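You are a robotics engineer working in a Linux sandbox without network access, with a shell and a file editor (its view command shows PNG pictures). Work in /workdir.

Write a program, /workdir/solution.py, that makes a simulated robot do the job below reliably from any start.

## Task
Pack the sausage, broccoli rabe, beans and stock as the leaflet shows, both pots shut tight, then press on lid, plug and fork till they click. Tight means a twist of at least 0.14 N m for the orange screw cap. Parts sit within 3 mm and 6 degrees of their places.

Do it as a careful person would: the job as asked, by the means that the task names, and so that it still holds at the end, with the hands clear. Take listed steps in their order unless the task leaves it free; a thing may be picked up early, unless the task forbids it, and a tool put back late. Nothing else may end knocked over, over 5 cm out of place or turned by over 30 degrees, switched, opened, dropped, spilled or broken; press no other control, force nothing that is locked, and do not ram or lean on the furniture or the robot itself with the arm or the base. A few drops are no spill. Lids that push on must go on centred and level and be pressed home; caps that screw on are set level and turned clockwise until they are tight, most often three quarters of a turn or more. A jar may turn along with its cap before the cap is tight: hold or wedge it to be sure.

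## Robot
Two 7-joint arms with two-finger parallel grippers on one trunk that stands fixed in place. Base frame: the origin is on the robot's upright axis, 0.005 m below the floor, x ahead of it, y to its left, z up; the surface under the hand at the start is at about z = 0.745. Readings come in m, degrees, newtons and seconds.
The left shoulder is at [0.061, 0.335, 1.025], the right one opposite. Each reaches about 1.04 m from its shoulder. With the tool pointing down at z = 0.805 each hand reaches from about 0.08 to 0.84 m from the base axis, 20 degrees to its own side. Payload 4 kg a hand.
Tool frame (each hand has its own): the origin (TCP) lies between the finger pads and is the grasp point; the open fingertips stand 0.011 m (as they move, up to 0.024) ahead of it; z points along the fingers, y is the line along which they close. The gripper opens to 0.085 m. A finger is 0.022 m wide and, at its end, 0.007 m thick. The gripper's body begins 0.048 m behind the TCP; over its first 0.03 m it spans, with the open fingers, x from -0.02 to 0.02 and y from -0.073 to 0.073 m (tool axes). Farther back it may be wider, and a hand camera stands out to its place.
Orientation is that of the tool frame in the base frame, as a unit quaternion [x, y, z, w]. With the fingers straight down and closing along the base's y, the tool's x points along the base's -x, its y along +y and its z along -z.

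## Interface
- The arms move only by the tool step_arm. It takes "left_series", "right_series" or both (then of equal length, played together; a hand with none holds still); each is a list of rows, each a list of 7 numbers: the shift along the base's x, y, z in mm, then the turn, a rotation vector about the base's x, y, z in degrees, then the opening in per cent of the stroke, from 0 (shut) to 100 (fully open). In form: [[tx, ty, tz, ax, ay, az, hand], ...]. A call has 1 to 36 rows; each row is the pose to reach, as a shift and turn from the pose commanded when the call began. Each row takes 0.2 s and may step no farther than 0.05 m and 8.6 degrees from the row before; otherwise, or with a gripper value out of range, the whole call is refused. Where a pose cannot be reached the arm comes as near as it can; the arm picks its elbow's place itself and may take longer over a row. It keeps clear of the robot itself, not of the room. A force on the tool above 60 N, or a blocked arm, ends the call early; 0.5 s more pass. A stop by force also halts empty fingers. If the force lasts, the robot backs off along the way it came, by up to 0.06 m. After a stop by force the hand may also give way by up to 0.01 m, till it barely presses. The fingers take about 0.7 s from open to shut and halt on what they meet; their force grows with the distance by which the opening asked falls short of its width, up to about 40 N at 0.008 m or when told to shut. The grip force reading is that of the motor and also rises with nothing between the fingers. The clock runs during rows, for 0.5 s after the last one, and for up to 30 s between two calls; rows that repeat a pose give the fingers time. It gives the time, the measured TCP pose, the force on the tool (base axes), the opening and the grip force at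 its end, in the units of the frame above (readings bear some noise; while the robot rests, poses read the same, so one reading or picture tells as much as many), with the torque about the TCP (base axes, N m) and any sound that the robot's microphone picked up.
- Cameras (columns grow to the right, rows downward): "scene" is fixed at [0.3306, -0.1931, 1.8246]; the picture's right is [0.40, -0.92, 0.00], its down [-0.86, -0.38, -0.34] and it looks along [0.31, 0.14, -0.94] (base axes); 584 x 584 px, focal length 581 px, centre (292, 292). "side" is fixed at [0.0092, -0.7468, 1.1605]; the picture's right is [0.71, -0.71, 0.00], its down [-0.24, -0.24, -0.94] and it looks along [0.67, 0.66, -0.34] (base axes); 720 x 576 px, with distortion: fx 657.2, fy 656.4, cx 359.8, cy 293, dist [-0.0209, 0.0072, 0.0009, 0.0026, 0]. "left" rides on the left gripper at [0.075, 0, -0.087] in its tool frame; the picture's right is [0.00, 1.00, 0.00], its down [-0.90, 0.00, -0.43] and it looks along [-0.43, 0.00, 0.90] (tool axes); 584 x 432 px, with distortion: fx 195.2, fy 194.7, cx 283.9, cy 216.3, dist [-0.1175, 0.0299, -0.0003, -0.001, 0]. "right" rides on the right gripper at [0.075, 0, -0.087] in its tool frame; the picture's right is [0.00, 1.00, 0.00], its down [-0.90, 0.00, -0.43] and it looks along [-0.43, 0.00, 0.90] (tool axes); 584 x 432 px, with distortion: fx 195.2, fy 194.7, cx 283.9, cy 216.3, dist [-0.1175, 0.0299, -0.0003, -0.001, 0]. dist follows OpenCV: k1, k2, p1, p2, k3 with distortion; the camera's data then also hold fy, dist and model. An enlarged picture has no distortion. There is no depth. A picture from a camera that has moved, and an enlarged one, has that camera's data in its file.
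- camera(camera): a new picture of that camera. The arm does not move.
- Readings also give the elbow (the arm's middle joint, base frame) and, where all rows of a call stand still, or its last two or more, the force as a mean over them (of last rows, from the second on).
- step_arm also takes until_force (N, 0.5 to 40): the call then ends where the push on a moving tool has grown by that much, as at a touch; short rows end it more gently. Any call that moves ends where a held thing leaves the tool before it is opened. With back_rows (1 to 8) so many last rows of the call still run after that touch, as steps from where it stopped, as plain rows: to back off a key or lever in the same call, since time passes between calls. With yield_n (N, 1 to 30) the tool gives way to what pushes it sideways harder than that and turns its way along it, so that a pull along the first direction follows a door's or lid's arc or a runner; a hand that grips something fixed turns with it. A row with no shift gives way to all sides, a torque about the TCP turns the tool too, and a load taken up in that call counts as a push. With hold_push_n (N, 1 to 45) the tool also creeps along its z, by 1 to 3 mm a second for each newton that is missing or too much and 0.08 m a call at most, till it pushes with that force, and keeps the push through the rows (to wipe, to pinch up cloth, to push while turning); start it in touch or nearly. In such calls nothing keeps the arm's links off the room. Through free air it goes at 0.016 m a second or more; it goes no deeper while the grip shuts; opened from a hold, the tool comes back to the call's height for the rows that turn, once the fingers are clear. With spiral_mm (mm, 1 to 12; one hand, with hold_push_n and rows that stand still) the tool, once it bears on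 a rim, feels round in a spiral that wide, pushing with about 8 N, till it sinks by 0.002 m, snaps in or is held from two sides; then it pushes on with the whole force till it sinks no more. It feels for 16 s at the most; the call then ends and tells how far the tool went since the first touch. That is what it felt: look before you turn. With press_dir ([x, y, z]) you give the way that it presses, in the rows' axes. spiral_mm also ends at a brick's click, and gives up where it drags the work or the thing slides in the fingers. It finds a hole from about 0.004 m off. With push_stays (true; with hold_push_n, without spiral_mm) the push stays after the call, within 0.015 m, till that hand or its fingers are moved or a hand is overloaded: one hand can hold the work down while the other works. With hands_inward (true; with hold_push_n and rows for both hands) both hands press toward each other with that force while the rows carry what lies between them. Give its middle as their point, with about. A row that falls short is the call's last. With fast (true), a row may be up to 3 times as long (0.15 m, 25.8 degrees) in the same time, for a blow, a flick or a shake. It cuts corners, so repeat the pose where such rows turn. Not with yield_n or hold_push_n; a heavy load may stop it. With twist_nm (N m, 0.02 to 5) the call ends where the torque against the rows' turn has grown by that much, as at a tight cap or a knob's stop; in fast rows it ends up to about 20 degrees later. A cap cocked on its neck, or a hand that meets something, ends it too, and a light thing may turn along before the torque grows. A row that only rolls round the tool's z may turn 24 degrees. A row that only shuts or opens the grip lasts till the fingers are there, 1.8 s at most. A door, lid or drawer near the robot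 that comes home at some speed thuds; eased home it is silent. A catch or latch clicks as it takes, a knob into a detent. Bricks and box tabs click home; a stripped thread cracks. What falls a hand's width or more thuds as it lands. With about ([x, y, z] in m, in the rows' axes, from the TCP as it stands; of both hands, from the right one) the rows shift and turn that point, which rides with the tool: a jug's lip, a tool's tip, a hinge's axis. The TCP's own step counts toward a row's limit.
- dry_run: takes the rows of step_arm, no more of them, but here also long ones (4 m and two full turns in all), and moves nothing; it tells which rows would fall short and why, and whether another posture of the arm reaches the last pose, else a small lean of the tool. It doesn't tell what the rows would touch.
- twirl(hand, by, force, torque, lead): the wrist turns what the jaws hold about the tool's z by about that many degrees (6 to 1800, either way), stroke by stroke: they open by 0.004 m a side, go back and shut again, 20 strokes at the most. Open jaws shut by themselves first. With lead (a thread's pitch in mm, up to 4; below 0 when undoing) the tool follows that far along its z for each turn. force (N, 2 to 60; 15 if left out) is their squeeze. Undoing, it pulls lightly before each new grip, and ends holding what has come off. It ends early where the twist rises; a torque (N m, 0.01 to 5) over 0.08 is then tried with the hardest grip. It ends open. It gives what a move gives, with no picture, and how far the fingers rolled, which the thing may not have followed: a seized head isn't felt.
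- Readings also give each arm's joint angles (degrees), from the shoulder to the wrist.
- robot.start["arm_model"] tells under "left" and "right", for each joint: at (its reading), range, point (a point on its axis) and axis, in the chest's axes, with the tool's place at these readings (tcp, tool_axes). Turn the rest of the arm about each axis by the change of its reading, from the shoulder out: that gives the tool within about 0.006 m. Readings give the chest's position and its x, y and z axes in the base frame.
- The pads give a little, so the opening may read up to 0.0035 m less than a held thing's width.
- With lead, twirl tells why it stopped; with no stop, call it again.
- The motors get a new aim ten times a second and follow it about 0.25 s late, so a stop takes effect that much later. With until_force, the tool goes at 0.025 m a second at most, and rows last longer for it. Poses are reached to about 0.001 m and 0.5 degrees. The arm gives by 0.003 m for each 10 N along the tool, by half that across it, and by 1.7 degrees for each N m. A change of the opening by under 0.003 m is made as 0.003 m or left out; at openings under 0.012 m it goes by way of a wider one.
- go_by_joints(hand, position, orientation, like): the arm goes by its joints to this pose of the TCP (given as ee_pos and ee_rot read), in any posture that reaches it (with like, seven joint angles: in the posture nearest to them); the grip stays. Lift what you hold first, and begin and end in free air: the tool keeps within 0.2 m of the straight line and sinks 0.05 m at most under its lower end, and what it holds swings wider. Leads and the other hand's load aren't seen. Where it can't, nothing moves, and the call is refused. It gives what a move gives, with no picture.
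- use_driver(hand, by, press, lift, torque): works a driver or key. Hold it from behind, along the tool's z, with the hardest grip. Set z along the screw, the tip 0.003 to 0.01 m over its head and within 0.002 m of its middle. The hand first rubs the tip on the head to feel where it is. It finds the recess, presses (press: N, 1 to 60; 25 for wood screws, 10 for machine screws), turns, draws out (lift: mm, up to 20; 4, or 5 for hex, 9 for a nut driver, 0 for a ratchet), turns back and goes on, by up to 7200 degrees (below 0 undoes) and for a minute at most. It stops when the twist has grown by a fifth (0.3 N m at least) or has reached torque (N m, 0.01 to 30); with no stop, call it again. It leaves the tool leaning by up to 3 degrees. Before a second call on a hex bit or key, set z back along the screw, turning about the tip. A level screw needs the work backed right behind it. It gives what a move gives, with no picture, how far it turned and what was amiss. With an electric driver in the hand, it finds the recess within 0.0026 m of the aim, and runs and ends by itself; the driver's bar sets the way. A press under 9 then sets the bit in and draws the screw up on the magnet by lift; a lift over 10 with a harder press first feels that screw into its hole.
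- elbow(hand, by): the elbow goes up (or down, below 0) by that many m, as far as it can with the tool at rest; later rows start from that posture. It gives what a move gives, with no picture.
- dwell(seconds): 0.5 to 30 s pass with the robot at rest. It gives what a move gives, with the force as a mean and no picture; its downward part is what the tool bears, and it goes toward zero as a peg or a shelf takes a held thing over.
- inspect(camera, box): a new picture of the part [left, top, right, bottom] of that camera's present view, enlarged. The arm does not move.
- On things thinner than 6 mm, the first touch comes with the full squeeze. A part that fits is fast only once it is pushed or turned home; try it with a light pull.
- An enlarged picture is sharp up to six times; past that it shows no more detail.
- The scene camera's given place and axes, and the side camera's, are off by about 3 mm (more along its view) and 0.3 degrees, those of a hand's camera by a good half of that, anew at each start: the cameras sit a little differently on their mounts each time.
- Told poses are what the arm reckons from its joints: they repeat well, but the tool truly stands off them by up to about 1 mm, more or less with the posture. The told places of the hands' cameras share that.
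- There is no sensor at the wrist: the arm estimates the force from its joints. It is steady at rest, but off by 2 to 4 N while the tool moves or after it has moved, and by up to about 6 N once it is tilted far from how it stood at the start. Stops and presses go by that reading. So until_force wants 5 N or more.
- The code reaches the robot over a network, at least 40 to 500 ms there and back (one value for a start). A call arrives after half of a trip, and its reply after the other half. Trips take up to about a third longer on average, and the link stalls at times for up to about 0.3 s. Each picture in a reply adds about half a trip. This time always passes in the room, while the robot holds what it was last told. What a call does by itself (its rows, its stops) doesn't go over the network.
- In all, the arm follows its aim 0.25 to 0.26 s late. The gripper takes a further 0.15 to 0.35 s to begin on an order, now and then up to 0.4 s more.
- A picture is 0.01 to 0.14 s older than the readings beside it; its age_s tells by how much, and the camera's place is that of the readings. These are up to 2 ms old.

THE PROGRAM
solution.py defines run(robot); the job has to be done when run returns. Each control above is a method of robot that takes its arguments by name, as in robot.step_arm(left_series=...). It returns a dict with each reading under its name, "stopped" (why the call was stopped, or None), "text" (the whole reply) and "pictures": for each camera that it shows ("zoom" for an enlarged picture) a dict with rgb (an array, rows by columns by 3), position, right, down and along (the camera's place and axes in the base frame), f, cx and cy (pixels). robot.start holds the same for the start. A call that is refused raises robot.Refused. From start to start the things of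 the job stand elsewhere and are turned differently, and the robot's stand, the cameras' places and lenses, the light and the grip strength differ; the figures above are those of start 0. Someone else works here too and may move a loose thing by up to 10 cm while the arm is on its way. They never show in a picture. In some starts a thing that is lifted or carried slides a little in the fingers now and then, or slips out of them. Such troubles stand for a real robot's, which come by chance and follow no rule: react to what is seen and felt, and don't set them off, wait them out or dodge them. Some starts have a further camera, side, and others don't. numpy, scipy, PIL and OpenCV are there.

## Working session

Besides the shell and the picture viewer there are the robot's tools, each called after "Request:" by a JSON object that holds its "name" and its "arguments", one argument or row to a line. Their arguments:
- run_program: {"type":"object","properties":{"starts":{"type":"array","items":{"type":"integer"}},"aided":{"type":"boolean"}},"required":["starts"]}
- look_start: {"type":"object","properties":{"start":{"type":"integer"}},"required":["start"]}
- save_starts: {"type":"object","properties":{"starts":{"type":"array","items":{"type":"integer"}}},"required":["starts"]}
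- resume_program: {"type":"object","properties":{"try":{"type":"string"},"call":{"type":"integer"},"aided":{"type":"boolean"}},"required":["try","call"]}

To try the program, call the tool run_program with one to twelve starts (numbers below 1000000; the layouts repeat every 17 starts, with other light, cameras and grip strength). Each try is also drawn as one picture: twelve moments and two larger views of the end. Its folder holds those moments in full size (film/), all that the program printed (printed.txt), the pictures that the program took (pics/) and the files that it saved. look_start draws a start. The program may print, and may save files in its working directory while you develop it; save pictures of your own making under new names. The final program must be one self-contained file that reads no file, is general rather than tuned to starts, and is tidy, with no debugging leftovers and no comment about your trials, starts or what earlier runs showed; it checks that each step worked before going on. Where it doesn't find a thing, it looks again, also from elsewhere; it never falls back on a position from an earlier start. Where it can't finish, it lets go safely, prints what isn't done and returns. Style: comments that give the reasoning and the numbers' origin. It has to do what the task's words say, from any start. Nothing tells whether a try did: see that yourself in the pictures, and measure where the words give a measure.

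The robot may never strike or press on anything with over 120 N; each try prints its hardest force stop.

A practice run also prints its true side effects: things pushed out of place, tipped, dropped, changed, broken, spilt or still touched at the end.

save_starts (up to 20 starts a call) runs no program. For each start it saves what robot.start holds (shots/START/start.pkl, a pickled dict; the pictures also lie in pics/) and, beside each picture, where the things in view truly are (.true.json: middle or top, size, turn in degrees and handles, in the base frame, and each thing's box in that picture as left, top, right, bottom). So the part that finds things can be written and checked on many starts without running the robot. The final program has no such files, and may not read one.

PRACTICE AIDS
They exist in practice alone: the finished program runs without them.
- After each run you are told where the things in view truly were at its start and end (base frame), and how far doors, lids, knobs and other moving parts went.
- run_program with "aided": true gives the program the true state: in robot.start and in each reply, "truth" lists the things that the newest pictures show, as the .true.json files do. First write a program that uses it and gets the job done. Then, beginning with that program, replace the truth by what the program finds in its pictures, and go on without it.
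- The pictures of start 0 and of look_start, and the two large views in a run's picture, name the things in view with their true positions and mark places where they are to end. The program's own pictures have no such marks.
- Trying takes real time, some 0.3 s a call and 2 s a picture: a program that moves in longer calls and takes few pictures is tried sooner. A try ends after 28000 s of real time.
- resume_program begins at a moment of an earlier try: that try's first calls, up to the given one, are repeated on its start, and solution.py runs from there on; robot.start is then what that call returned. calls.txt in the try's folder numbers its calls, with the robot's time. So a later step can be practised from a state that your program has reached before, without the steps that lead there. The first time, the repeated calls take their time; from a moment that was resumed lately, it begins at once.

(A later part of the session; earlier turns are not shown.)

```bash
cd /workdir; cat src/50_fit*
```

```text
# ----------------------------------------------------------------------------- fitting outlines

FLAT = (8, 8, 1.2, 0.05, 0.05, 8)       # doubt in the pose of a thing that stands on known ground
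SURE = 0.55                             # the least share of an outline that a picture must bear out
CLEAR = 0.8                             # false fits reach up to 0.7, true ones mostly over 0.9


def outline(view, pieces, spacing):
    """Points along the pieces' joint outline, with the way along it and the way out of it."""
    found = []
    for piece in pieces:
        local = apply(inv(view.pose), piece)
        flat = np.float32(local[:, :2] / np.maximum(local[:, 2:], 1))
        corners = piece[cv2.convexHull(flat, returnPoints=False)[:, 0]]
        sides = np.roll(corners, -1, axis=0) - corners
        rays = (corners - view.eye) / norm(corners - view.eye, axis=1, keepdims=True)
        out = np.cross(sides, rays)
        lengths = norm(out, axis=1) + 1e-9          # as foreshortened in the picture
        marks = np.arange(spacing / 2, lengths.sum(), spacing)
        side = np.searchsorted(np.cumsum(lengths), marks)
        along, out = sides[side] / lengths[side, None], out[side] / lengths[side, None]
        points = corners[side] + along * (marks - np.cumsum(lengths)[side] + lengths[side])[:, None]
        others = view.paint([other for other in pieces if other is not piece])
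        free = ~view.under(others, view.pixels(points + out))
        found.append(np.stack([points, along, out])[:, free])
    return np.concatenate(found, axis=1)


def trace(view, edge, pose, span, sharp):
    """Seeks the edge within a span to both sides of where the pose puts it: roughly by colour,
    or sharply by the steepest change. Gives points, their way out, offsets and their merit,
    which is below zero where the point is hidden."""
    pieces = [apply(pose, piece) for piece in edge.pieces]
    spacing = np.clip(np.ptp(np.vstack(edge.pieces), axis=0).max() / 40, 0.6, 3)
    points, along, out = outline(view, pieces, spacing)
    offsets = np.arange(-16, 17) * span / 12
    sheet = points[:, None] + offsets[:, None] * out[:, None]
    colours = np.mean([view.colours(sheet + aside * spacing * along[:, None])
                       for aside in (-0.4, 0, 0.4)], axis=0)
    match = edge.colour.match(view.tones(colours))

    def sides(values, near, far):
        return [np.mean([values[:, 4 + way * k:29 + way * k] for k in range(near, far + 1)], axis=0)
                for way in (-1, 1)]

    inner, outer = sides(match, 1, 4)
    merit = outer - inner if edge.sort == "window" else inner - outer
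    bright = colours.mean(2)
    level = bright.mean(1, keepdims=True) + 20
    if edge.sort == "line":
        merit = (bright[:, 4:29] - np.maximum(*sides(bright, 4, 4))) / level * 25
    elif edge.sort == "rim":
        merit = np.subtract(*sides(bright, 1, 3)) / level * 8 / view.contrast
    elif sharp and edge.sort != "patch":
        change = norm(np.subtract(*sides(colours, 1, 3)), axis=2) / level
        merit = change * (CREASE if edge.sort in FAINT else
                          2 + 4 * np.clip(merit.max(1, keepdims=True), 0, 1))
    weighed = merit * (1 - 0.4 * (offsets[4:29] / span) ** 2)
    top = weighed.argmax(1)
    peak = np.maximum(merit - 0.7 * merit[np.arange(len(top)), top, None], 0) * (
        np.abs(np.arange(25) - top[:, None]) < 4) + 1e-9
    shown = (view.shows(view.pixels(points)) & view.shows(view.pixels(points + 1.5 * out))
             & ~view.screened(points))
    return (points, out, peak @ offsets[4:29] / peak.sum(1),
            np.where(shown, np.clip(weighed.max(1), 0, 1), -1))


def fit(views, kind, pose, doubt, span=8):
    """Moves a pose till the thing's outline lies on the pictures' edges. Doubt is how far the
    pose may be off, along and about its length, its width and the vertical; it settles what the
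    pictures leave open, mainly depth. Also gives the share of the outline in view that the
    pictures bear out."""
    guess = pose
    axes = np.kron(np.eye(2), turn(z=heading(pose[:3, 1]) - 90)[:3, :3])
    stiffness = axes / np.square(doubt) @ axes.T
    finest = max(1.5, 2 * min(norm(pose[:3, 3] - view.eye) / view.picture["f"] for view in views))
    stages = [(wide, False) for wide in (32, 32, 16, 16, 8, 8, 4) if wide <= span]
    for span, sharp in stages + [(finest + 1, True), (finest, True), (finest, True)]:
        traces = [trace(view, edge, pose, span, sharp) for view in views for edge in kind.edges
                  if (sharp or edge.sort not in FAINT) and edge.faces(apply(inv(pose), view.eye))]
        points, out, offset, merit = map(np.concatenate, zip(*traces))
        slopes = np.c_[out, np.radians(np.cross(points - pose[:3, 3], out))]
        step = np.zeros(6)
        # Neighbouring points err alike, so the whole outline counts as some 20 measurements.
        for scatter in np.geomspace(span, max(span / 6, 1.5 * kind.rough), 4):
            weight = np.maximum(merit, 0) ** 2 * 20 / len(merit) * (1.5 / scatter) ** 2 / (
                1 + ((offset - slopes @ step) / scatter) ** 2) ** 2
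            step = np.linalg.solve(slopes.T * weight @ slopes + stiffness,
                                   slopes.T * weight @ offset + stiffness @ between(pose, guess))
        pose = moved(pose, step)
    borne = (merit > 0.3) & (np.abs(offset - slopes @ step) < finest / 4 + 1.5 * kind.rough)
    return pose, borne.sum() / max((merit >= 0).sum(), 0.2 * len(merit))


def surest(fits):
    """The first fit that is borne out beyond doubt, else the best."""
    best = None
    for result in fits:
        best = max(best or result, result, key=lambda result: result[1])
        if best[1] > 0.9:
            break
    return best


def hunt(view, kind, pose, doubt):
    """Fits from the pose and then from all round it, as one fit may catch on a nearby edge."""
    starts = [(pose, 4)] + [(shift(*aside) @ pose, span) for span in (16, 8) for aside in [
        (0, 0, 0), *rings((9, 0), count=6)]]
    return surest(fit([view], kind, start, doubt, span) for start, span in starts)


def figure(kind, pose, paint):
    """Masks of where the thing shows its colour, and of a band round that where it should not.
    The band is widest at the ends, so that a piece of something longer is no match."""
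    middle = kind.points.mean(0)
    body, *inner = kind.edges
    inside = paint([apply(pose, piece) for piece in body.pieces])
    for edge in inner:
        if edge.sort == "window":
            inside &= 1 - paint([apply(pose, piece) for piece in edge.pieces])
    size = np.ptp(kind.points[:, :2], axis=0)
    growth = np.r_[1 + np.clip(0.35 * size, 12, 40) / size, 1]
    return inside > 0, paint([apply(pose, middle + (piece - middle) * growth)
                              for piece in body.pieces]) > inside


def likeness(view, kind, pose):
    """How well the colours bear the pose out, from 0 to 1."""
    means = []
    for mask in figure(kind, pose, view.paint):
        match = kind.edges[0].colour.match(view.tones(view.rgb[mask & (view.covered == 0)]))
        means.append(match.sum() / max(len(match), 0.4 * mask.sum(), 1))
    return means[0] - means[1]


def credible(views, kind, pose, support, least):
    """A sharp outline makes up for a poor match of colour, as of a sausage on sunny wood."""
    like = np.mean([likeness(view, kind, pose) for view in views])
    return support > least and like > (0.02 if support > CLEAR else 0.2)


def facing(view, kind, pose, doubt, span):
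    """Fits a thing, each way round if its colour leaves that in doubt."""
    def clarity(result):
        merit = np.concatenate([trace(view, edge, result[0], 2.0, True)[3]
                                for edge in kind.marks or kind.edges])
        return np.where(merit < 0, 0.3, merit).mean() + (kind not in (BOX, LID)) * result[1]

    ways = (2 if (kind.upright or kind) in (BOX, LID, FORK, BOARD) else
            8 if kind.period and kind.upright and not kind.upright.period else 1)
    return max((fit([view], kind, pose @ turn(z=kind.period * way / ways), doubt, span)
                for way in range(ways)), key=clarity)


def leaning(kind, pose):
    """Poses that look much like this one: of a thing that fell and came to rest on something."""
    middle = shift(z=kind.height / 2)
    yield pose
    for slope in (25, 50) * any(kind.tips):
        for side in range(0, 360, 90 if all(kind.tips) else 180):
            yield pose @ middle @ turn(*apply(turn(z=side), [0, slope, 0])) @ inv(middle)


def close_up(view, middle, radius):
    """The tones on a sheet that faces the camera, four to the mm, with each one's offset from the
    middle in the sheet's axes, and those axes."""
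    axes = turn(*lean(view.eye - middle))
    xs, ys = np.meshgrid(*[np.arange(-radius, radius, 0.25)] * 2)
    offsets = np.stack([xs, ys, 0 * xs], -1)
    colours = cv2.GaussianBlur(view.colours(middle + apply(axes, offsets)), (0, 0), 1.5)
    return view.tones(colours), offsets, axes


def bundle_axis(views, middle):
    """A bundle's axis, pointing up. Its outline is too round to tell it, but its stems, which are
    its strongest green, are wound round the axis. Good to some 5 degrees."""
    tangents, weights = [np.eye(3)[:2]], [[1e-6] * 2]
    for view in views:
        tones, offsets, axes = close_up(view, middle, 21)
        on = (norm(offsets, axis=2) < 17.5) & (LEAF.match(tones) > 0.5)
        if on.any():
            dy, dx = (slope[on] for slope in np.gradient(tones[..., 2]))
            x, y, _ = 0.93 * offsets[on].T      # its surface is nearer than the sheet
            along = np.cross(np.c_[x, y, np.sqrt(19 ** 2 - x * x - y * y)], np.c_[dx, dy, 0 * dx])
            strength = norm(tones[on, :2], axis=1)
            weight = np.clip(strength / np.percentile(strength, 95) - 0.4, 0, 1) ** 2
            weight *= np.hypot(dx, dy)
            tangents.append(apply(axes, along / (norm(along, axis=1, keepdims=True) + 1e-9)))
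            weights.append(weight / (weight.sum() + 1e-9))
    tangents, weights, axis = np.vstack(tangents), np.concatenate(weights), np.zeros(3)
    for _ in range(6):
        agreeing = weights / (1 + (tangents @ axis / 0.2) ** 2)
        axis = np.linalg.eigh(tangents.T * agreeing @ tangents)[1][:, 0]
    return axis if axis[2] > 0 else -axis


def bundle_posture(views, thing):
    """A bundle's kind and pose. On its side it rests with its florets lower than its foot.
    From a lean of 12 degrees it rights itself, so only what is more counts."""
    middle = apply(thing.pose, [0, 0, thing.kind.height / 2])
    axis = bundle_axis(views, middle)
    slope = norm(lean(axis))
    if slope > 66:
        return FALLEN[BUNDLE], shift(*middle) @ turn(z=heading(-axis)) @ shift(z=-19)
    return BUNDLE, (shift(*middle) @ turn(*lean(axis) * (1 - 12 / max(slope, 12)))
                    @ shift(z=-BUNDLE.height / 2))


def upside_down(views, kind, pose):
    """Whether a bundle shows its smooth foot, where the tones change by 0.03 a mm against 0.1 or
    more among the florets; or a pot's lid its hollow, which is darker than the rim round it."""
    if kind is BUNDLE:
        tops = [close_up(view, apply(pose, [0, 0, 26]), 6.5)[0] for view in views]
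        return np.median([np.hypot(*np.gradient(norm(top[..., :2], axis=2), 0.25))
                          for top in tops]) < 0.055
    circles = rings(*[(kind.bounds[1][0] - inset, 14) for inset in (1.6, 5.5)]).reshape(2, -1, 3)
    return kind in (POT_LID, CAP) and np.median(
        [np.subtract(*view.tones(view.colours(apply(pose, circles)))[..., 2]) for view in views]) > 0.1


def candidates(view, kind, middle, radius, count, angles=None):
    """Rough poses where the thing may stand within a radius of the middle, the best first.
    The picture is laid flat at the thing's own height and matched with its figure at each turn."""
    size = np.ptp(kind.points[:, :2], axis=0).max()
    cell = max(2.0, size / 70)
    height = middle[2] + kind.points[:, 2].mean()
    half = int(0.8 * size / cell) + 8
    steps = np.arange(-radius - half * cell, radius + half * cell, cell)
    xs, ys = np.meshgrid(middle[0] + steps, middle[1] + steps)
    sheet = np.stack([xs, ys, np.full_like(xs, height)], -1)
    pixels = view.pixels(sheet.reshape(-1, 3))
    shown = view.shows(pixels).reshape(xs.shape)
    match = np.where(shown, kind.edges[0].colour.match(view.tones(view.colours(sheet))), 0.25)

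    def paint(pieces):
        mask = np.zeros((2 * half + 1,) * 2, np.uint8)
        for piece in pieces:
            rays = piece - view.eye
            flat = (view.eye + rays * (height - view.eye[2]) / rays[:, 2:] - middle)[:, :2]
            cv2.fillConvexPoly(mask, cv2.convexHull(np.int32((flat / cell + half).round())), 1)
        return mask

    best, turns = np.zeros(xs.shape), np.zeros(xs.shape)
    for angle in angles or range(0, kind.period or 1, 6):
        inside, band = figure(kind, shift(*middle) @ turn(z=angle), paint)
        pattern = inside / inside.sum() - band / max(band.sum(), 1)
        score = cv2.filter2D(np.float32(match), -1, np.float32(pattern))
        turns[score > best] = angle
        best = np.maximum(best, score)
    best *= view.under(view.table, pixels).reshape(xs.shape)
    best *= np.hypot(xs - middle[0], ys - middle[1]) < radius
    poses = []
    while len(poses) < count and best.max() > 0.2:
        peak = np.unravel_index(best.argmax(), best.shape)
        poses.append(shift(xs[peak], ys[peak], middle[2]) @ turn(z=turns[peak]))
        best[distance(apply(inv(poses[-1]), sheet.reshape(-1, 3)) * [1, 1, 0], kind.solids[:2])
             .reshape(xs.shape) < 15] = 0
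    return poses


def seek(view, kinds, middle, radius, count=1, angles=None, least=0.25, closer=None):
    """The likeliest so many things of these kinds, on the level of the middle. Closer gives an
    enlarged picture of a candidate, in which to judge it."""
    roughs = itertools.zip_longest(*[
        [(kind, pose) for pose in candidates(view, kind, np.asarray(middle), radius, count + 3,
                                             angles)] for kind in kinds])
    rated = []

    def best(least):
        things = []
        for score, thing in sorted(rated, key=lambda pair: -pair[0]):
            if score > least and all(apart(thing.pose, other.pose) > 25 for other in things):
                things.append(thing)
        return things[:count]

    for rivals in roughs:
        for kind, rough in filter(None, rivals):
            close, size = closer(kind, rough) if closer else view, np.ptp(kind.points)
            pose, support = facing(close, kind, rough, (20, 20, 0.5, 0.01, 0.01, 20),
                                   8 if size < 150 else 16 if size < 300 else 32)
            rated.append((likeness(close, kind, pose) * (0.5 + support) - 0.1 * bool(kind.upright),
                          Thing(kind, pose)))
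        if len(best(0.8)) == count:     # nothing but the thing sought scores over 0.45
            break
    return best(least)
```

```bash
cd /workdir; cat src/60_bench*
```

```text
# ------------------------------------------------------------------------- the bench, and plans

@dataclass
class Grip:
    hold: Hold
    pose: np.ndarray        # the tool's, in the part's axes
    cost: float = 0


@dataclass
class Plan:
    """A grip, and the poses in which the part is taken and left. These are turned so that the
    grip suits them, which makes no odds to a part that is round or alike at both ends."""
    cost: float
    arm: Arm
    grip: Grip
    take: np.ndarray
    leave: np.ndarray
    goal: np.ndarray        # where the part is to end, whichever way round
    then: "Plan" = None     # how the other hand goes on, if it takes the part over


@lru_cache(maxsize=None)
def grips(kind, placing):
    """The ways to hold a kind of part, the best first. The hand leans only about the line along
    which the jaws close, so that the pads stay flat on the part; it then pivots on the pads' lower
    corner. With the camera underneath it can't lean as far."""
    found = []
    for hold, pitch in itertools.product(HOLDS[kind], (0, -10, 10, -20, 20, -30, 30, -45, 45, -60)):
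        corner = np.sign(pitch) * PAD_HALF
        hand = (shift(corner * (1 - abs(pitch) / 65), 0, hold.tip) @ turn(y=pitch) @ DOWN
                @ shift(-corner, 0, -tip_ahead(hold.width)))
        if abs(pitch) <= hold.pitch or not placing:
            found += [Grip(hold, shift(along, hold.aside) @ turn(z=hold.angle + end) @ hand,
                           hold.cost + abs(pitch) / 5 + 2 * ((rank + 1) // 2))
                      for rank, along in enumerate(hold.shifts)
                      for end in range(0, kind.period or 1, 180)]
    return sorted(found, key=lambda grip: grip.cost)


@lru_cache(maxsize=None)
def symmetries(kind, leaving):
    """Costs and turns that leave a part as it was. A sausage may also be rolled a little, and a
    bundle stood on the edge of its foot, from where it falls flat."""
    rolls = [(0, np.eye(4))]
    if kind is SAUSAGE:
        rolls += [(abs(roll) / 4, shift(z=12.5) @ turn(x=roll) @ shift(z=-12.5))
                  for roll in (-7, 7, -14, 14)]
    if kind is BUNDLE and leaving:
        rolls += [(5, shift(z=2.7) @ turn(x=roll)) for roll in (-8, 8)]
    costs, turns = zip(*[(cost, turn(z=angle) @ roll) for cost, roll in rolls
                         for angle in range(0, 360, kind.period or 15)])
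    return np.array(costs), np.array(turns)


def nearest(arms, pose):
    return min(arms, key=lambda arm: arm.polar(pose)[1])


class Bench:
    """What is known of the table and the things on it."""

    def __init__(self):
        self.level = 740.0      # the table top, until a hand camera has measured it
        self.things = []        # all that is not packed, the box too
        self.packed = []        # places that are filled
        self.ghosts = []        # what the scene camera showed and a close look did not
        self.upset = False      # whether anything may have fallen or been moved by now
        self.overview = None    # the last scene picture with the arms out of the way

    def all(self, kind):
        return [thing for thing in self.things if kind in (thing.kind, thing.kind.upright)]

    @property
    def box(self):
        return self.all(BOX)[0]

    @property
    def top(self):
        """What a carried part has to pass over."""
        return self.level + max([RIM] + [place.pose[2, 3] + place.kind.height
                                         for place in self.packed])

    def wanted(self, kind):
        return sum(place.kind is kind and place not in self.packed for place in PLACES)

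    def box_sign(self):
        """What shows where the box stands, and its pose on the box."""
        if not self.wanted(LID):
            return LID, shift(z=LID_TOP - 12.7)
        return BOX if self.wanted(DIVIDER) else DIVIDED_BOX, np.eye(4)

    def in_box(self, thing):
        x, y, _ = apply(inv(self.box.pose), thing.pose[:3, 3])
        return thing.kind is not BOX and abs(x) < 126 and abs(y) < 88

    def move_box(self, pose):
        """Takes in the box's new pose; what lies in it or on it has gone along."""
        change = pose @ inv(self.box.pose)
        for thing in [self.box, *filter(self.in_box, self.things)]:
            thing.pose = change @ thing.pose

    def add(self, thing, eye):
        """Takes in a thing seen from afar. If it stands on something, it is nearer along the line
        of sight than it seemed."""
        if thing.kind in HOLDS and thing.kind not in (LID, DIVIDER):
            ground, sight = self.ground(thing), eye - thing.pose[:3, 3]
            rise = max(np.median(ground), ground.mean()) - self.level
            thing.pose = shift(*sight * rise / sight[2]) @ thing.pose
        thing.odd = self.upset or bool(thing.kind.upright)
        self.things.append(thing)

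    def lose(self, thing, how):
        """Forgets where a thing is, and gives the setback to raise."""
        self.things.remove(thing)
        self.ghosts.append(thing)
        return Setback(f"the {thing.kind.name} {how}")

    def haunted(self, thing):
        """Whether a close look has twice failed to find such a thing at its spot."""
        return sum(ghost.kind is thing.kind and apart(ghost.pose, thing.pose) < 15
                   for ghost in self.ghosts) > 1

    def misfit(self, thing, place):
        """How far a part is from a place, as a share of the task's 3 mm and 6 degrees. A sausage
        may roll 2.3 mm to a rail whatever is done, so that counts for less."""
        off = between(place.pose, inv(self.box.pose) @ thing.pose @ min(
            symmetries(thing.kind, False)[1][:360 // (thing.kind.period or 15)],
            key=lambda spin: -(thing.pose @ spin)[:3, 0] @ (self.box.pose @ place.pose)[:3, 0]))
        off *= [1, 0.7, 1, 0, 1, 1] if thing.kind is SAUSAGE else [1] * 5 + [thing.kind.period > 0]
        return max(norm(off[:2]) / 3, norm(off[3:]) / 6, (off[2] - place.proud) / 3,
                   90 / 6 * bool(thing.kind.upright))

    def others(self, but):
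        contents = [Thing(place.kind, self.box.pose @ place.pose) for place in self.packed]
        return [thing for thing in self.things + contents if thing is not but]

    def mask(self, view, but=None):
        """Leaves all that is known out of a picture, but for what is under the box lid: something
        may lie over that."""
        for thing in self.others(but):
            if thing in self.things or self.wanted(LID):
                view.cover(thing.kind, thing.pose)
        return view

    def clearance(self, points, others):
        """The least distance from the points to the other things, up to 30 mm."""
        least = 30.0
        for thing in others:
            local = apply(inv(thing.pose), points)
            low, high = thing.kind.bounds
            near = local[((local > low - least) & (local < high + least)).all(1)]
            if len(near):
                least = min(least, distance(near, thing.kind.solids).min())
                if least < -1:
                    break
        return least

    def ground(self, thing):
        """The level of what lies under a thing, at points all round it."""
        points = apply(thing.pose, thing.kind.shell * 1.1)
        levels = np.full(len(points), self.level)
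        for other in self.others(thing):
            if other.kind in (BOARD, LID, BOX, RACK):
                base = other.kind.solids[0]
                over = distance(apply(inv(other.pose), points) * [1, 1, 0] + [0, 0, 1], [base]) < 0
                levels[over] = np.maximum(levels[over], other.pose[2, 3] + base[2] + base[5])
        return levels

    def bears(self, thing, kind, pose):
        """Whether a thing could rest so: flat on the table, or else on or against something."""
        shell = apply(pose, kind.shell)
        height, slack = shell[:, 2].min() - self.level, 5 + 4 * kind.rough
        return tilt(pose) < 60 and height > -slack and (
            height < slack and tilt(pose) < 12 or self.clearance(shell, self.others(thing)) < slack)

    def screens(self, kind):
        """What may hide a thing's outline from a hand camera."""
        if kind is DIVIDED_BOX:     # the food
            return [(self.box.pose, [block((-122, 122), (-85, 85), (0, 40))])]
        if kind in (BOX, LID):
            return []
        return [(self.box.pose, WALLS)] + [
            (thing.pose, thing.kind.solids) for thing in self.others(None)
            if thing.kind is RACK or thing.kind is DIVIDER and thing not in self.things]

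    def settle(self, views, thing, support):
        """Puts a thing that was measured as about flat on known ground exactly so, if the
        pictures bear that out."""
        kind, pose = thing.kind, thing.pose
        foot, sight = apply(pose, kind.shell[kind.shell[:, 2] == 0])[:, 2], views[0].eye - pose[:3, 3]
        grounds = np.unique(self.ground(thing))
        for ground in grounds if kind is not DIVIDER and np.ptp(foot) < 8 / len(views) else ():
            if abs(max(pose[2, 3], grounds[0]) - ground) < 4 + 3 * kind.rough:
                flat = shift(*sight * (ground - pose[2, 3]) / sight[2]) @ levelled(pose)
                flat, borne = fit(views, kind, flat, FLAT, 4)
                if borne > support - 0.1 - kind.rough / 2:
                    thing.pose = flat
                    return True
        return False

    def recognise(self, views, thing):
        """Finds how a thing lies, in pictures from two sides."""
        was, found = thing.kind, []
        for view in views:
            self.mask(view, thing)
        for kind in postures(was):
            roughs = [levelled(thing.pose)] + [
                rough for rise in (0, 18, 36, RIM) for rough in
                candidates(view, kind, np.r_[thing.pose[:2, 3], self.level + rise], 55, 1)]
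            doubt = np.r_[20, 20, 20, np.maximum(np.multiply(kind.tips, 20), 0.05), 30]
            doubt[3] += 10 * (kind is DIVIDER)
            for rough in roughs:
                for guess in leaning(kind, facing(view, kind, rough, FLAT, 8)[0]):
                    pose, support = fit(views, kind, guess, doubt, 16)
                    if credible(views, kind, pose, support, 0.45) and self.bears(thing, kind, pose):
                        odds = support + likeness(view, kind, pose) - tilt(pose) / 200
                        found.append((odds - 0.1 * bool(kind.upright), support, kind, pose))
        if not found:
            raise self.lose(thing, "is not where it was seen")
        _, support, kind, pose = max(found, key=lambda result: result[0])
        thing.kind, thing.pose, thing.odd, thing.examined = kind, pose, False, True
        if kind in postures(BUNDLE):
            thing.kind, thing.pose = bundle_posture(views, thing)
        if any(thing.kind.tips) or tilt(thing.pose) < 0.5:
            self.settle(views, thing, support)
        if thing.kind in INVERTED and (
                was is INVERTED[FORK] or upside_down(views, thing.kind, thing.pose)):
            thing.kind = INVERTED[thing.kind]

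    def room(self, tool, gap, others):
        """The hand's clearance. The table may come close, as its height is well known."""
        points = apply(tool, hand_points(round(gap)))
        return -99 if points[:, 2].min() < self.level + 0.7 else self.clearance(points, others)

    def stance(self, arm, kind, grip, pose, others, leaving, spare):
        """(cost, stance) of the best way to have the part at a pose in this grip, or None.
        To take a part the jaws want more room, as its spot is less sure than its place."""
        hold, best = grip.hold, None
        gap = min(hold.free + (0 if leaving else 2), STROKE)
        sweeps = (0, -CAP_START / 2, -CAP_START) if leaving and kind is CAP else (0,)
        others = [other for other in others
                  if apart(other.pose, pose) < 170 + norm(other.kind.bounds[1][:2])]
        if not kind.period and tilt(pose) > 3:      # of a tipped one, start with its y level
            pose = pose @ turn(z=heading(pose[2, :2]))
        if kind is FALLEN[DIVIDER] and abs(pose[2, 1]) < 0.6:
            # Up to that slope, level jaws get it by its edges, at the height of the lower one.
            pose = shift(z=-23 * abs(pose[2, 1])) @ pose @ turn(x=-heading(pose[2, [2, 1]]))
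            pose[2, 3] += max(self.level - apply(pose, kind.shell)[:, 2].min(), 0)
        costs, turns = symmetries(kind, leaving)
        if kind.upright and tilt(pose @ kind.rest) < 1:     # it is being stood up
            costs, turns = symmetries(kind.upright, False)
            turns = kind.rest @ turns @ inv(kind.rest)
        tools = np.array([pose @ turns @ turn(z=sweep) @ grip.pose for sweep in sweeps])
        costs = (costs + np.abs(arm.twist(tools[0])) / 60
                 + np.maximum(norm(arm.wrist(tools[0]), axis=1) - 600, 0) / 60)
        if apart(arm.aim, pose) < 60:       # a hand that is there already should not swing round
            cos = (np.einsum("nij,ij->n", tools[0][:, :3, :3], arm.aim[:3, :3]) - 1) / 2
            costs = costs + np.minimum(np.degrees(np.arccos(np.clip(cos, -1, 1))) / 10, 4)
        for index in sorted(np.flatnonzero(arm.reaches(tools, HOVER, spare).all(0)),
                            key=costs.item):
            for drop in hold.drops if leaving else (0,):
                cost = costs[index] + drop / 2
                if best and cost >= best[0]:
                    break
                room = min(self.room(shift(z=drop) @ tool, gap, others) for tool in tools[:, index])
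                cost += max((2 if leaving else 7) - room, 0)
                if room > 0.3 and (not best or cost < best[0]) and self.room(
                        tools[0, index], hold.width, [] if leaving else others) > -0.5:
                    best = cost, shift(z=drop) @ pose @ turns[index]
        return best

    def plan(self, arms, thing, goal, placing, spare=6.0):
        """The best plan to bring a thing to a pose in one grip, or None."""
        others, best = self.others(thing), None
        for grip, arm in itertools.product(grips(thing.kind, placing), arms):
            if best and grip.cost >= best.cost:
                break
            take = self.stance(arm, thing.kind, grip, thing.pose, others, False, spare)
            leave = take and self.stance(arm, thing.kind, grip, goal, others, True, spare / 2)
            if leave and (not best or grip.cost + take[0] + leave[0] < best.cost):
                best = Plan(grip.cost + take[0] + leave[0], arm, grip, take[1], leave[1], goal)
        return best

    def bare(self, kind, pose):
        """Whether the scene picture shows table, board or a known part all round a thing's foot."""
        view = self.overview
        foot = apply(pose, kind.shell[::4] * (1 + 8 / kind.bounds[1] * [1, 1, 0]))
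        tones = view.tones(view.colours(foot[None]))[0]
        return ((np.maximum(WOOD.match(tones) * (foot[:, 2] > self.level + 6), BLUE.match(tones)) > 0.3)
                | view.under(view.covered, view.pixels(foot))).mean() > 0.95

    def spots(self, thing, kind):
        """(clearance, pose) for the free spots to set a thing down, on the table or the board."""
        if kind is LID:       # too large for those, but it lies well across the open box
            return [(30, self.box.pose @ shift(z=RIM) @ turn(z=angle))
                    for angle in (-45, 45, -90, 90, -135, 135)]
        if kind is DIVIDER:   # it stands nowhere but in its rack
            return [(30, rack.pose @ slot) for rack in self.all(RACK) for slot in IN_RACK
                    if all(apart(rack.pose @ slot, other.pose) > 15
                           for other in self.all(DIVIDER) if other is not thing)]
        others, found = self.others(thing), []
        for x, y, angle in grid(range(250, 800, 25), range(-550, 551, 25),
                                range(0, min(kind.period, 180) or 1, 45)):
            pose = shift(x, y, self.level) @ turn(z=angle + heading(thing.pose[:3, 0]))
            boards = [board for board in self.all(BOARD) if (np.abs(apply(
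                inv(board.pose) @ pose, kind.shell)) < BOARD.bounds[1] - 8)[:, :2].all()]
            pose = shift(z=BOARD.height * len(boards)) @ pose
            room = self.bare(kind, pose) and self.clearance(
                apply(pose, kind.shell), [other for other in others if other not in boards])
            if room > 10:
                found += [(room, pose @ turn(z=end)) for end in range(0, kind.period or 1, 180)]
        return found

    def refuge(self, arm, thing, grip):
        """Where a held thing can be put down: where it was taken, else on the nearest free spot.
        A divider would fall over anywhere but in its rack."""
        spots = sorted((spot for _, spot in self.spots(thing, thing.kind)),
                       key=lambda spot: apart(spot, thing.pose))
        ways = (self.stance(arm, thing.kind, grip, pose, self.others(thing), True, 0)
                for pose in [thing.pose] * (thing.kind is not DIVIDER) + spots[:60])
        return next(filter(None, ways), (0, thing.pose))[1]

    def relay(self, arms, thing, goal):
        """A plan that brings a thing to a free spot from which it can go on to its goal: for
        the other hand to take it, or for a new grip. A fallen part is stood up there, the hand
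        leaning one way to take it and the other to leave it; failing that, it is laid down so
        that it can be. The lid may have to be turned round by stages."""
        def awkward(spot):
            return max(abs(nearest(arms, end).polar(spot[1])[1] - 500)
                       for end in (thing.pose, goal)) - 8 * spot[0]

        def by_way_of(kind, onward):
            spots = [pose for _, pose in sorted(self.spots(thing, kind), key=awkward)]
            plans = []
            for spot in spots[:12] + spots[12::len(spots) // 80 * 2 + 1]:
                then = onward(Thing(kind, spot))
                first = then and self.plan(
                    arms, thing, spot if kind is thing.kind else spot @ inv(thing.kind.rest), False)
                if first:
                    first.cost += then.cost + 6
                    plans.append(first)
                    if len(plans) == 4:
                        break
            return min(plans, key=lambda plan: plan.cost, default=None)

        rest, kind = self.without(thing), thing.kind
        if kind in PASSED:
            return by_way_of(kind, lambda part: rest.plan_hand_over(arms, part, goal))
        plan = by_way_of(kind.upright or kind, lambda part: rest.plan(arms, part, goal, True, 12))
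        if not plan and kind.upright:
            return by_way_of(kind, lambda part: rest.plan(arms, part, part.pose @ inv(kind.rest),
                                                          False, 25))
        if not plan and kind is LID:
            return next(filter(None, (self.plan(arms, thing, spot, False)
                                      for _, spot in self.spots(thing, LID))), None)
        return plan

    def plan_hand_over(self, arms, thing, goal):
        """A plan to hold a fallen part out to the other hand, which brings it to its goal. Each
        hand leans to its side by half the turn that the part needs. They meet in front of the
        box, where the table is under them."""
        def ways(arm, kind, pose, leaving):
            found = ((grip, self.stance(arm, kind, grip, pose, others, leaving, 3))
                     for grip in grips(kind, True))
            return [Plan(grip.cost + way[0], arm, grip, way[1], way[1], goal) for grip, way
                    in itertools.islice(((grip, way) for grip, way in found if way), 6)]

        def room_between(*tools):
            one, other = (apply(tool, hand_points(round(plan.grip.hold.free + 8))[::3])
                          for tool, plan in zip(tools, (first, then)))
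            return KDTree(one).query(other, distance_upper_bound=20)[0].min()

        part, others, plans = thing.kind.upright, self.others(thing), []
        x, y = self.box.pose[:2, 3]
        for giver, taker in (arms, arms[::-1]):
            firsts = ways(giver, thing.kind, thing.pose, False)
            for first, then, end in itertools.product(
                    firsts, firsts and ways(taker, part, goal, True), (0, 180)):
                askew = inv(first.take) @ thing.pose        # how it leans between the jaws
                slope = lean(askew[:3, 2])
                offer = (shift(min(x - 170, 520), np.clip(y, -120, 120), self.level + 150)
                         @ turn(x=-tilt(thing.kind.rest) / 2 * giver.outward) @ turn(z=end)
                         @ turn(*-slope / 2))
                held = offer @ shift(*askew[:3, 3]) @ turn(*slope) @ thing.kind.rest
                tool = offer @ first.grip.pose
                if held[2, 2] < -0.1:       # on its side it looks alike either way up
                    held = held @ shift(z=part.height) @ turn(x=180)
                for spin in range(0, 360, part.period or 90) if tool[0, 0] > 0 else ():
                    take = held @ turn(z=spin)
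                    if giver.reaches(tool) and taker.reaches(take @ then.grip.pose, 0, 15):
                        room = min(room_between(tool, take @ then.grip.pose), 20)
                        cost = (first.cost + then.cost + 20 - room
                                + abs(taker.twist(take @ then.grip.pose)) / 30)
                        if room > 4:
                            plans.append(replace(first, cost=cost, leave=offer,
                                                 then=replace(then, take=take)))
        return min(plans, key=lambda plan: plan.cost, default=None)

    def way_out(self, arms, thing, arm, tool):
        """The shortest shift along its ground, with the tool on top of it, after which a thing
        that is hemmed in can be taken; else the one that gives it most room. What may roll goes
        lengthwise only. The rack is light enough to be pushed ahead a little, if it has to be."""
        def after(way):
            return [Thing(RACK, shift(*way * pushed) @ other.pose) if other.kind is RACK else other
                    for other in self.others(thing)]

        kind, shell = thing.kind, apply(shift(z=2) @ thing.pose, thing.kind.shell)
        rolls = kind is SAUSAGE or kind.period and kind.upright and not kind.upright.period
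        tight, ways = min(self.clearance(shell, self.others(thing)), 1) - 1.5, []
        for (far, pushed), side in itertools.product(
                ((15, 0), (30, 0), (50, 0), (15, 1), (30, 1), (STRAY, 1), (75, 0), (110, 0)),
                range(0, 360, 180 if rolls else 30)):
            way = apply(turn(z=heading(thing.pose[:3, 0]) + side), [far, 0, 0])
            end = shift(*way * 0.9) @ thing.pose
            flat = shift(z=self.level - end[2, 3]) @ levelled(end)
            if self.clearance(apply(flat, kind.shell), after(way)) > 0:     # it comes off its prop
                end = flat
            if (arm.reaches(shift(*way) @ tool)
                    and (self.in_box(thing) or far <= STRAY or self.bare(kind, end))
                    and not any(pushed and apart(shift(*way) @ rack.pose, rack.home) > STRAY + 4
                                for rack in self.all(RACK))
                    and all(self.clearance(shell + part, after(part)) > tight
                            and self.room(shift(*part) @ tool, 0, after(part)) > -1
                            for part in np.linspace(way, way / 4, 4))):
                if any(self.stance(hand, kind, grip, end, after(way), False, 10)
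                       for grip in grips(kind, True) for hand in arms):
                    return way
                ways.append((self.clearance(shell + way + [0, 0, 20], after(way)) - far / 10, way))
        return max(ways, key=lambda pair: pair[0], default=(0, None))[1]

    def choose(self, arms, places):
        """The next move toward filling one of these places: a thing, a plan, and the place,
        which is None if the thing only goes to a free spot for now. A part that lies astray in
        the box goes first, as it is in the others' way."""
        pairs = [(thing, place) for place in places for thing in self.all(place.kind)]
        moves = []
        for thing, place in [pair for pair in pairs if self.in_box(pair[0])] or pairs:
            goal = self.box.pose @ place.pose
            plan = (self.plan_hand_over(arms, thing, goal) if thing.kind in PASSED else
                    None if thing.kind.upright else self.plan(arms, thing, goal, True))
            cost = plan.cost if plan else 1000
            if self.in_box(thing) or thing.kind is DIVIDER:     # one isn't carried over the other
                cost += apart(thing.pose, goal if self.in_box(thing) else self.box.pose) / 2
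            moves.append((cost, thing, plan, place))
        _, thing, plan, place = min(moves, key=lambda move: move[0])
        # A bundle that leans can't be taken squarely enough, so it first goes on the flat.
        if plan and thing.kind is BUNDLE and tilt(thing.pose) > 0.5:
            plan.cost += 100
        if not plan or plan.cost > (100 if plan.then or self.in_box(thing) else 12):
            relay = self.relay(arms, thing, self.box.pose @ place.pose)
            if relay and (not plan or relay.cost < plan.cost):
                return thing, relay, None
        return thing, plan, place

    def plan_slide(self, arms, goal):
        """A plan to slide the box to a pose; its contents go along."""
        kind, on_box = self.box_sign()
        kind = LID if kind is LID else BOX
        take, leave = self.box.pose @ on_box, goal @ on_box
        others = [thing for thing in self.others(self.box) if thing.kind is not kind]
        plans = [Plan(grip.cost + abs(arm.twist(take @ grip.pose)) / 60, arm, grip, take, leave, goal)
                 for grip, arm in itertools.product(grips(kind, True), arms)
                 if arm.reaches(np.array([take, leave]) @ grip.pose, HOVER, 4).all()
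                 and self.room(take @ grip.pose, min(grip.hold.free + 8, STROKE), others) > 2]
        return min(plans, key=lambda plan: plan.cost, default=None)

    def without(self, thing):
        bench = copy.copy(self)
        bench.things = [other for other in self.things if other is not thing]
        return bench

    def effort(self, arms, box):
        """What the remaining work in and right beside the box would cost, were it to stand there.
        What can't be got at counts 100."""
        def cost_of(part, arms, others, leaving):
            return next((grip.cost + way[0] for grip in grips(part.kind, True)
                         for arm in arms if (way := self.stance(
                             arm, part.kind, grip, part.pose, others, leaving, 5))), 100)

        others = self.all(LEAFLET) + [Thing(BOX, box)]
        total = sum(cost_of(part, arms, others + self.all(BOARD), False)
                    for part in self.all(DIVIDER) + self.all(SAUSAGE) + self.all(FORK)
                    if not self.in_box(part)
                    and self.clearance(apply(part.pose, part.kind.shell), others) < 25)
        for place in PLACES:
            part = Thing(place.kind, box @ place.pose)
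            if place not in self.packed:
                total += cost_of(part, arms, others, True)
            others.append(part)
        return total

    def handier(self, arms):
        """A pose nearer the robot to which the box can slide so that more of its places come
        within reach, or None. Short slides are preferred: they need not be undone."""
        box = self.box
        best = (self.effort(arms, box.pose) - 50, None)
        if best[0] < 50:
            return None
        others = [thing for thing in self.things if thing is not box]
        for far, side, angle in grid((25, 42, 70, 100), (0, -30, 30, -60, 60, -135, 135, 180),
                                     (0, -10, 10, -22, 22)):
            way = np.r_[apply(turn(z=heading(-box.pose[:2, 3]) + side), [far, 0, 0]), 0, 0, angle]
            if all(self.clearance(apply(moved(box.pose, way * share), BOX.shell), others) > 7 * share
                   for share in (1, 0.65, 0.3)) and self.plan_slide(arms, moved(box.pose, way)):
                pose = moved(box.pose, way)
                cost = self.effort(arms, pose) + abs(angle) / 3 + 25 * (far > STRAY)
                best = min(best, (cost, pose), key=lambda pair: pair[0])
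        return best[1]
```

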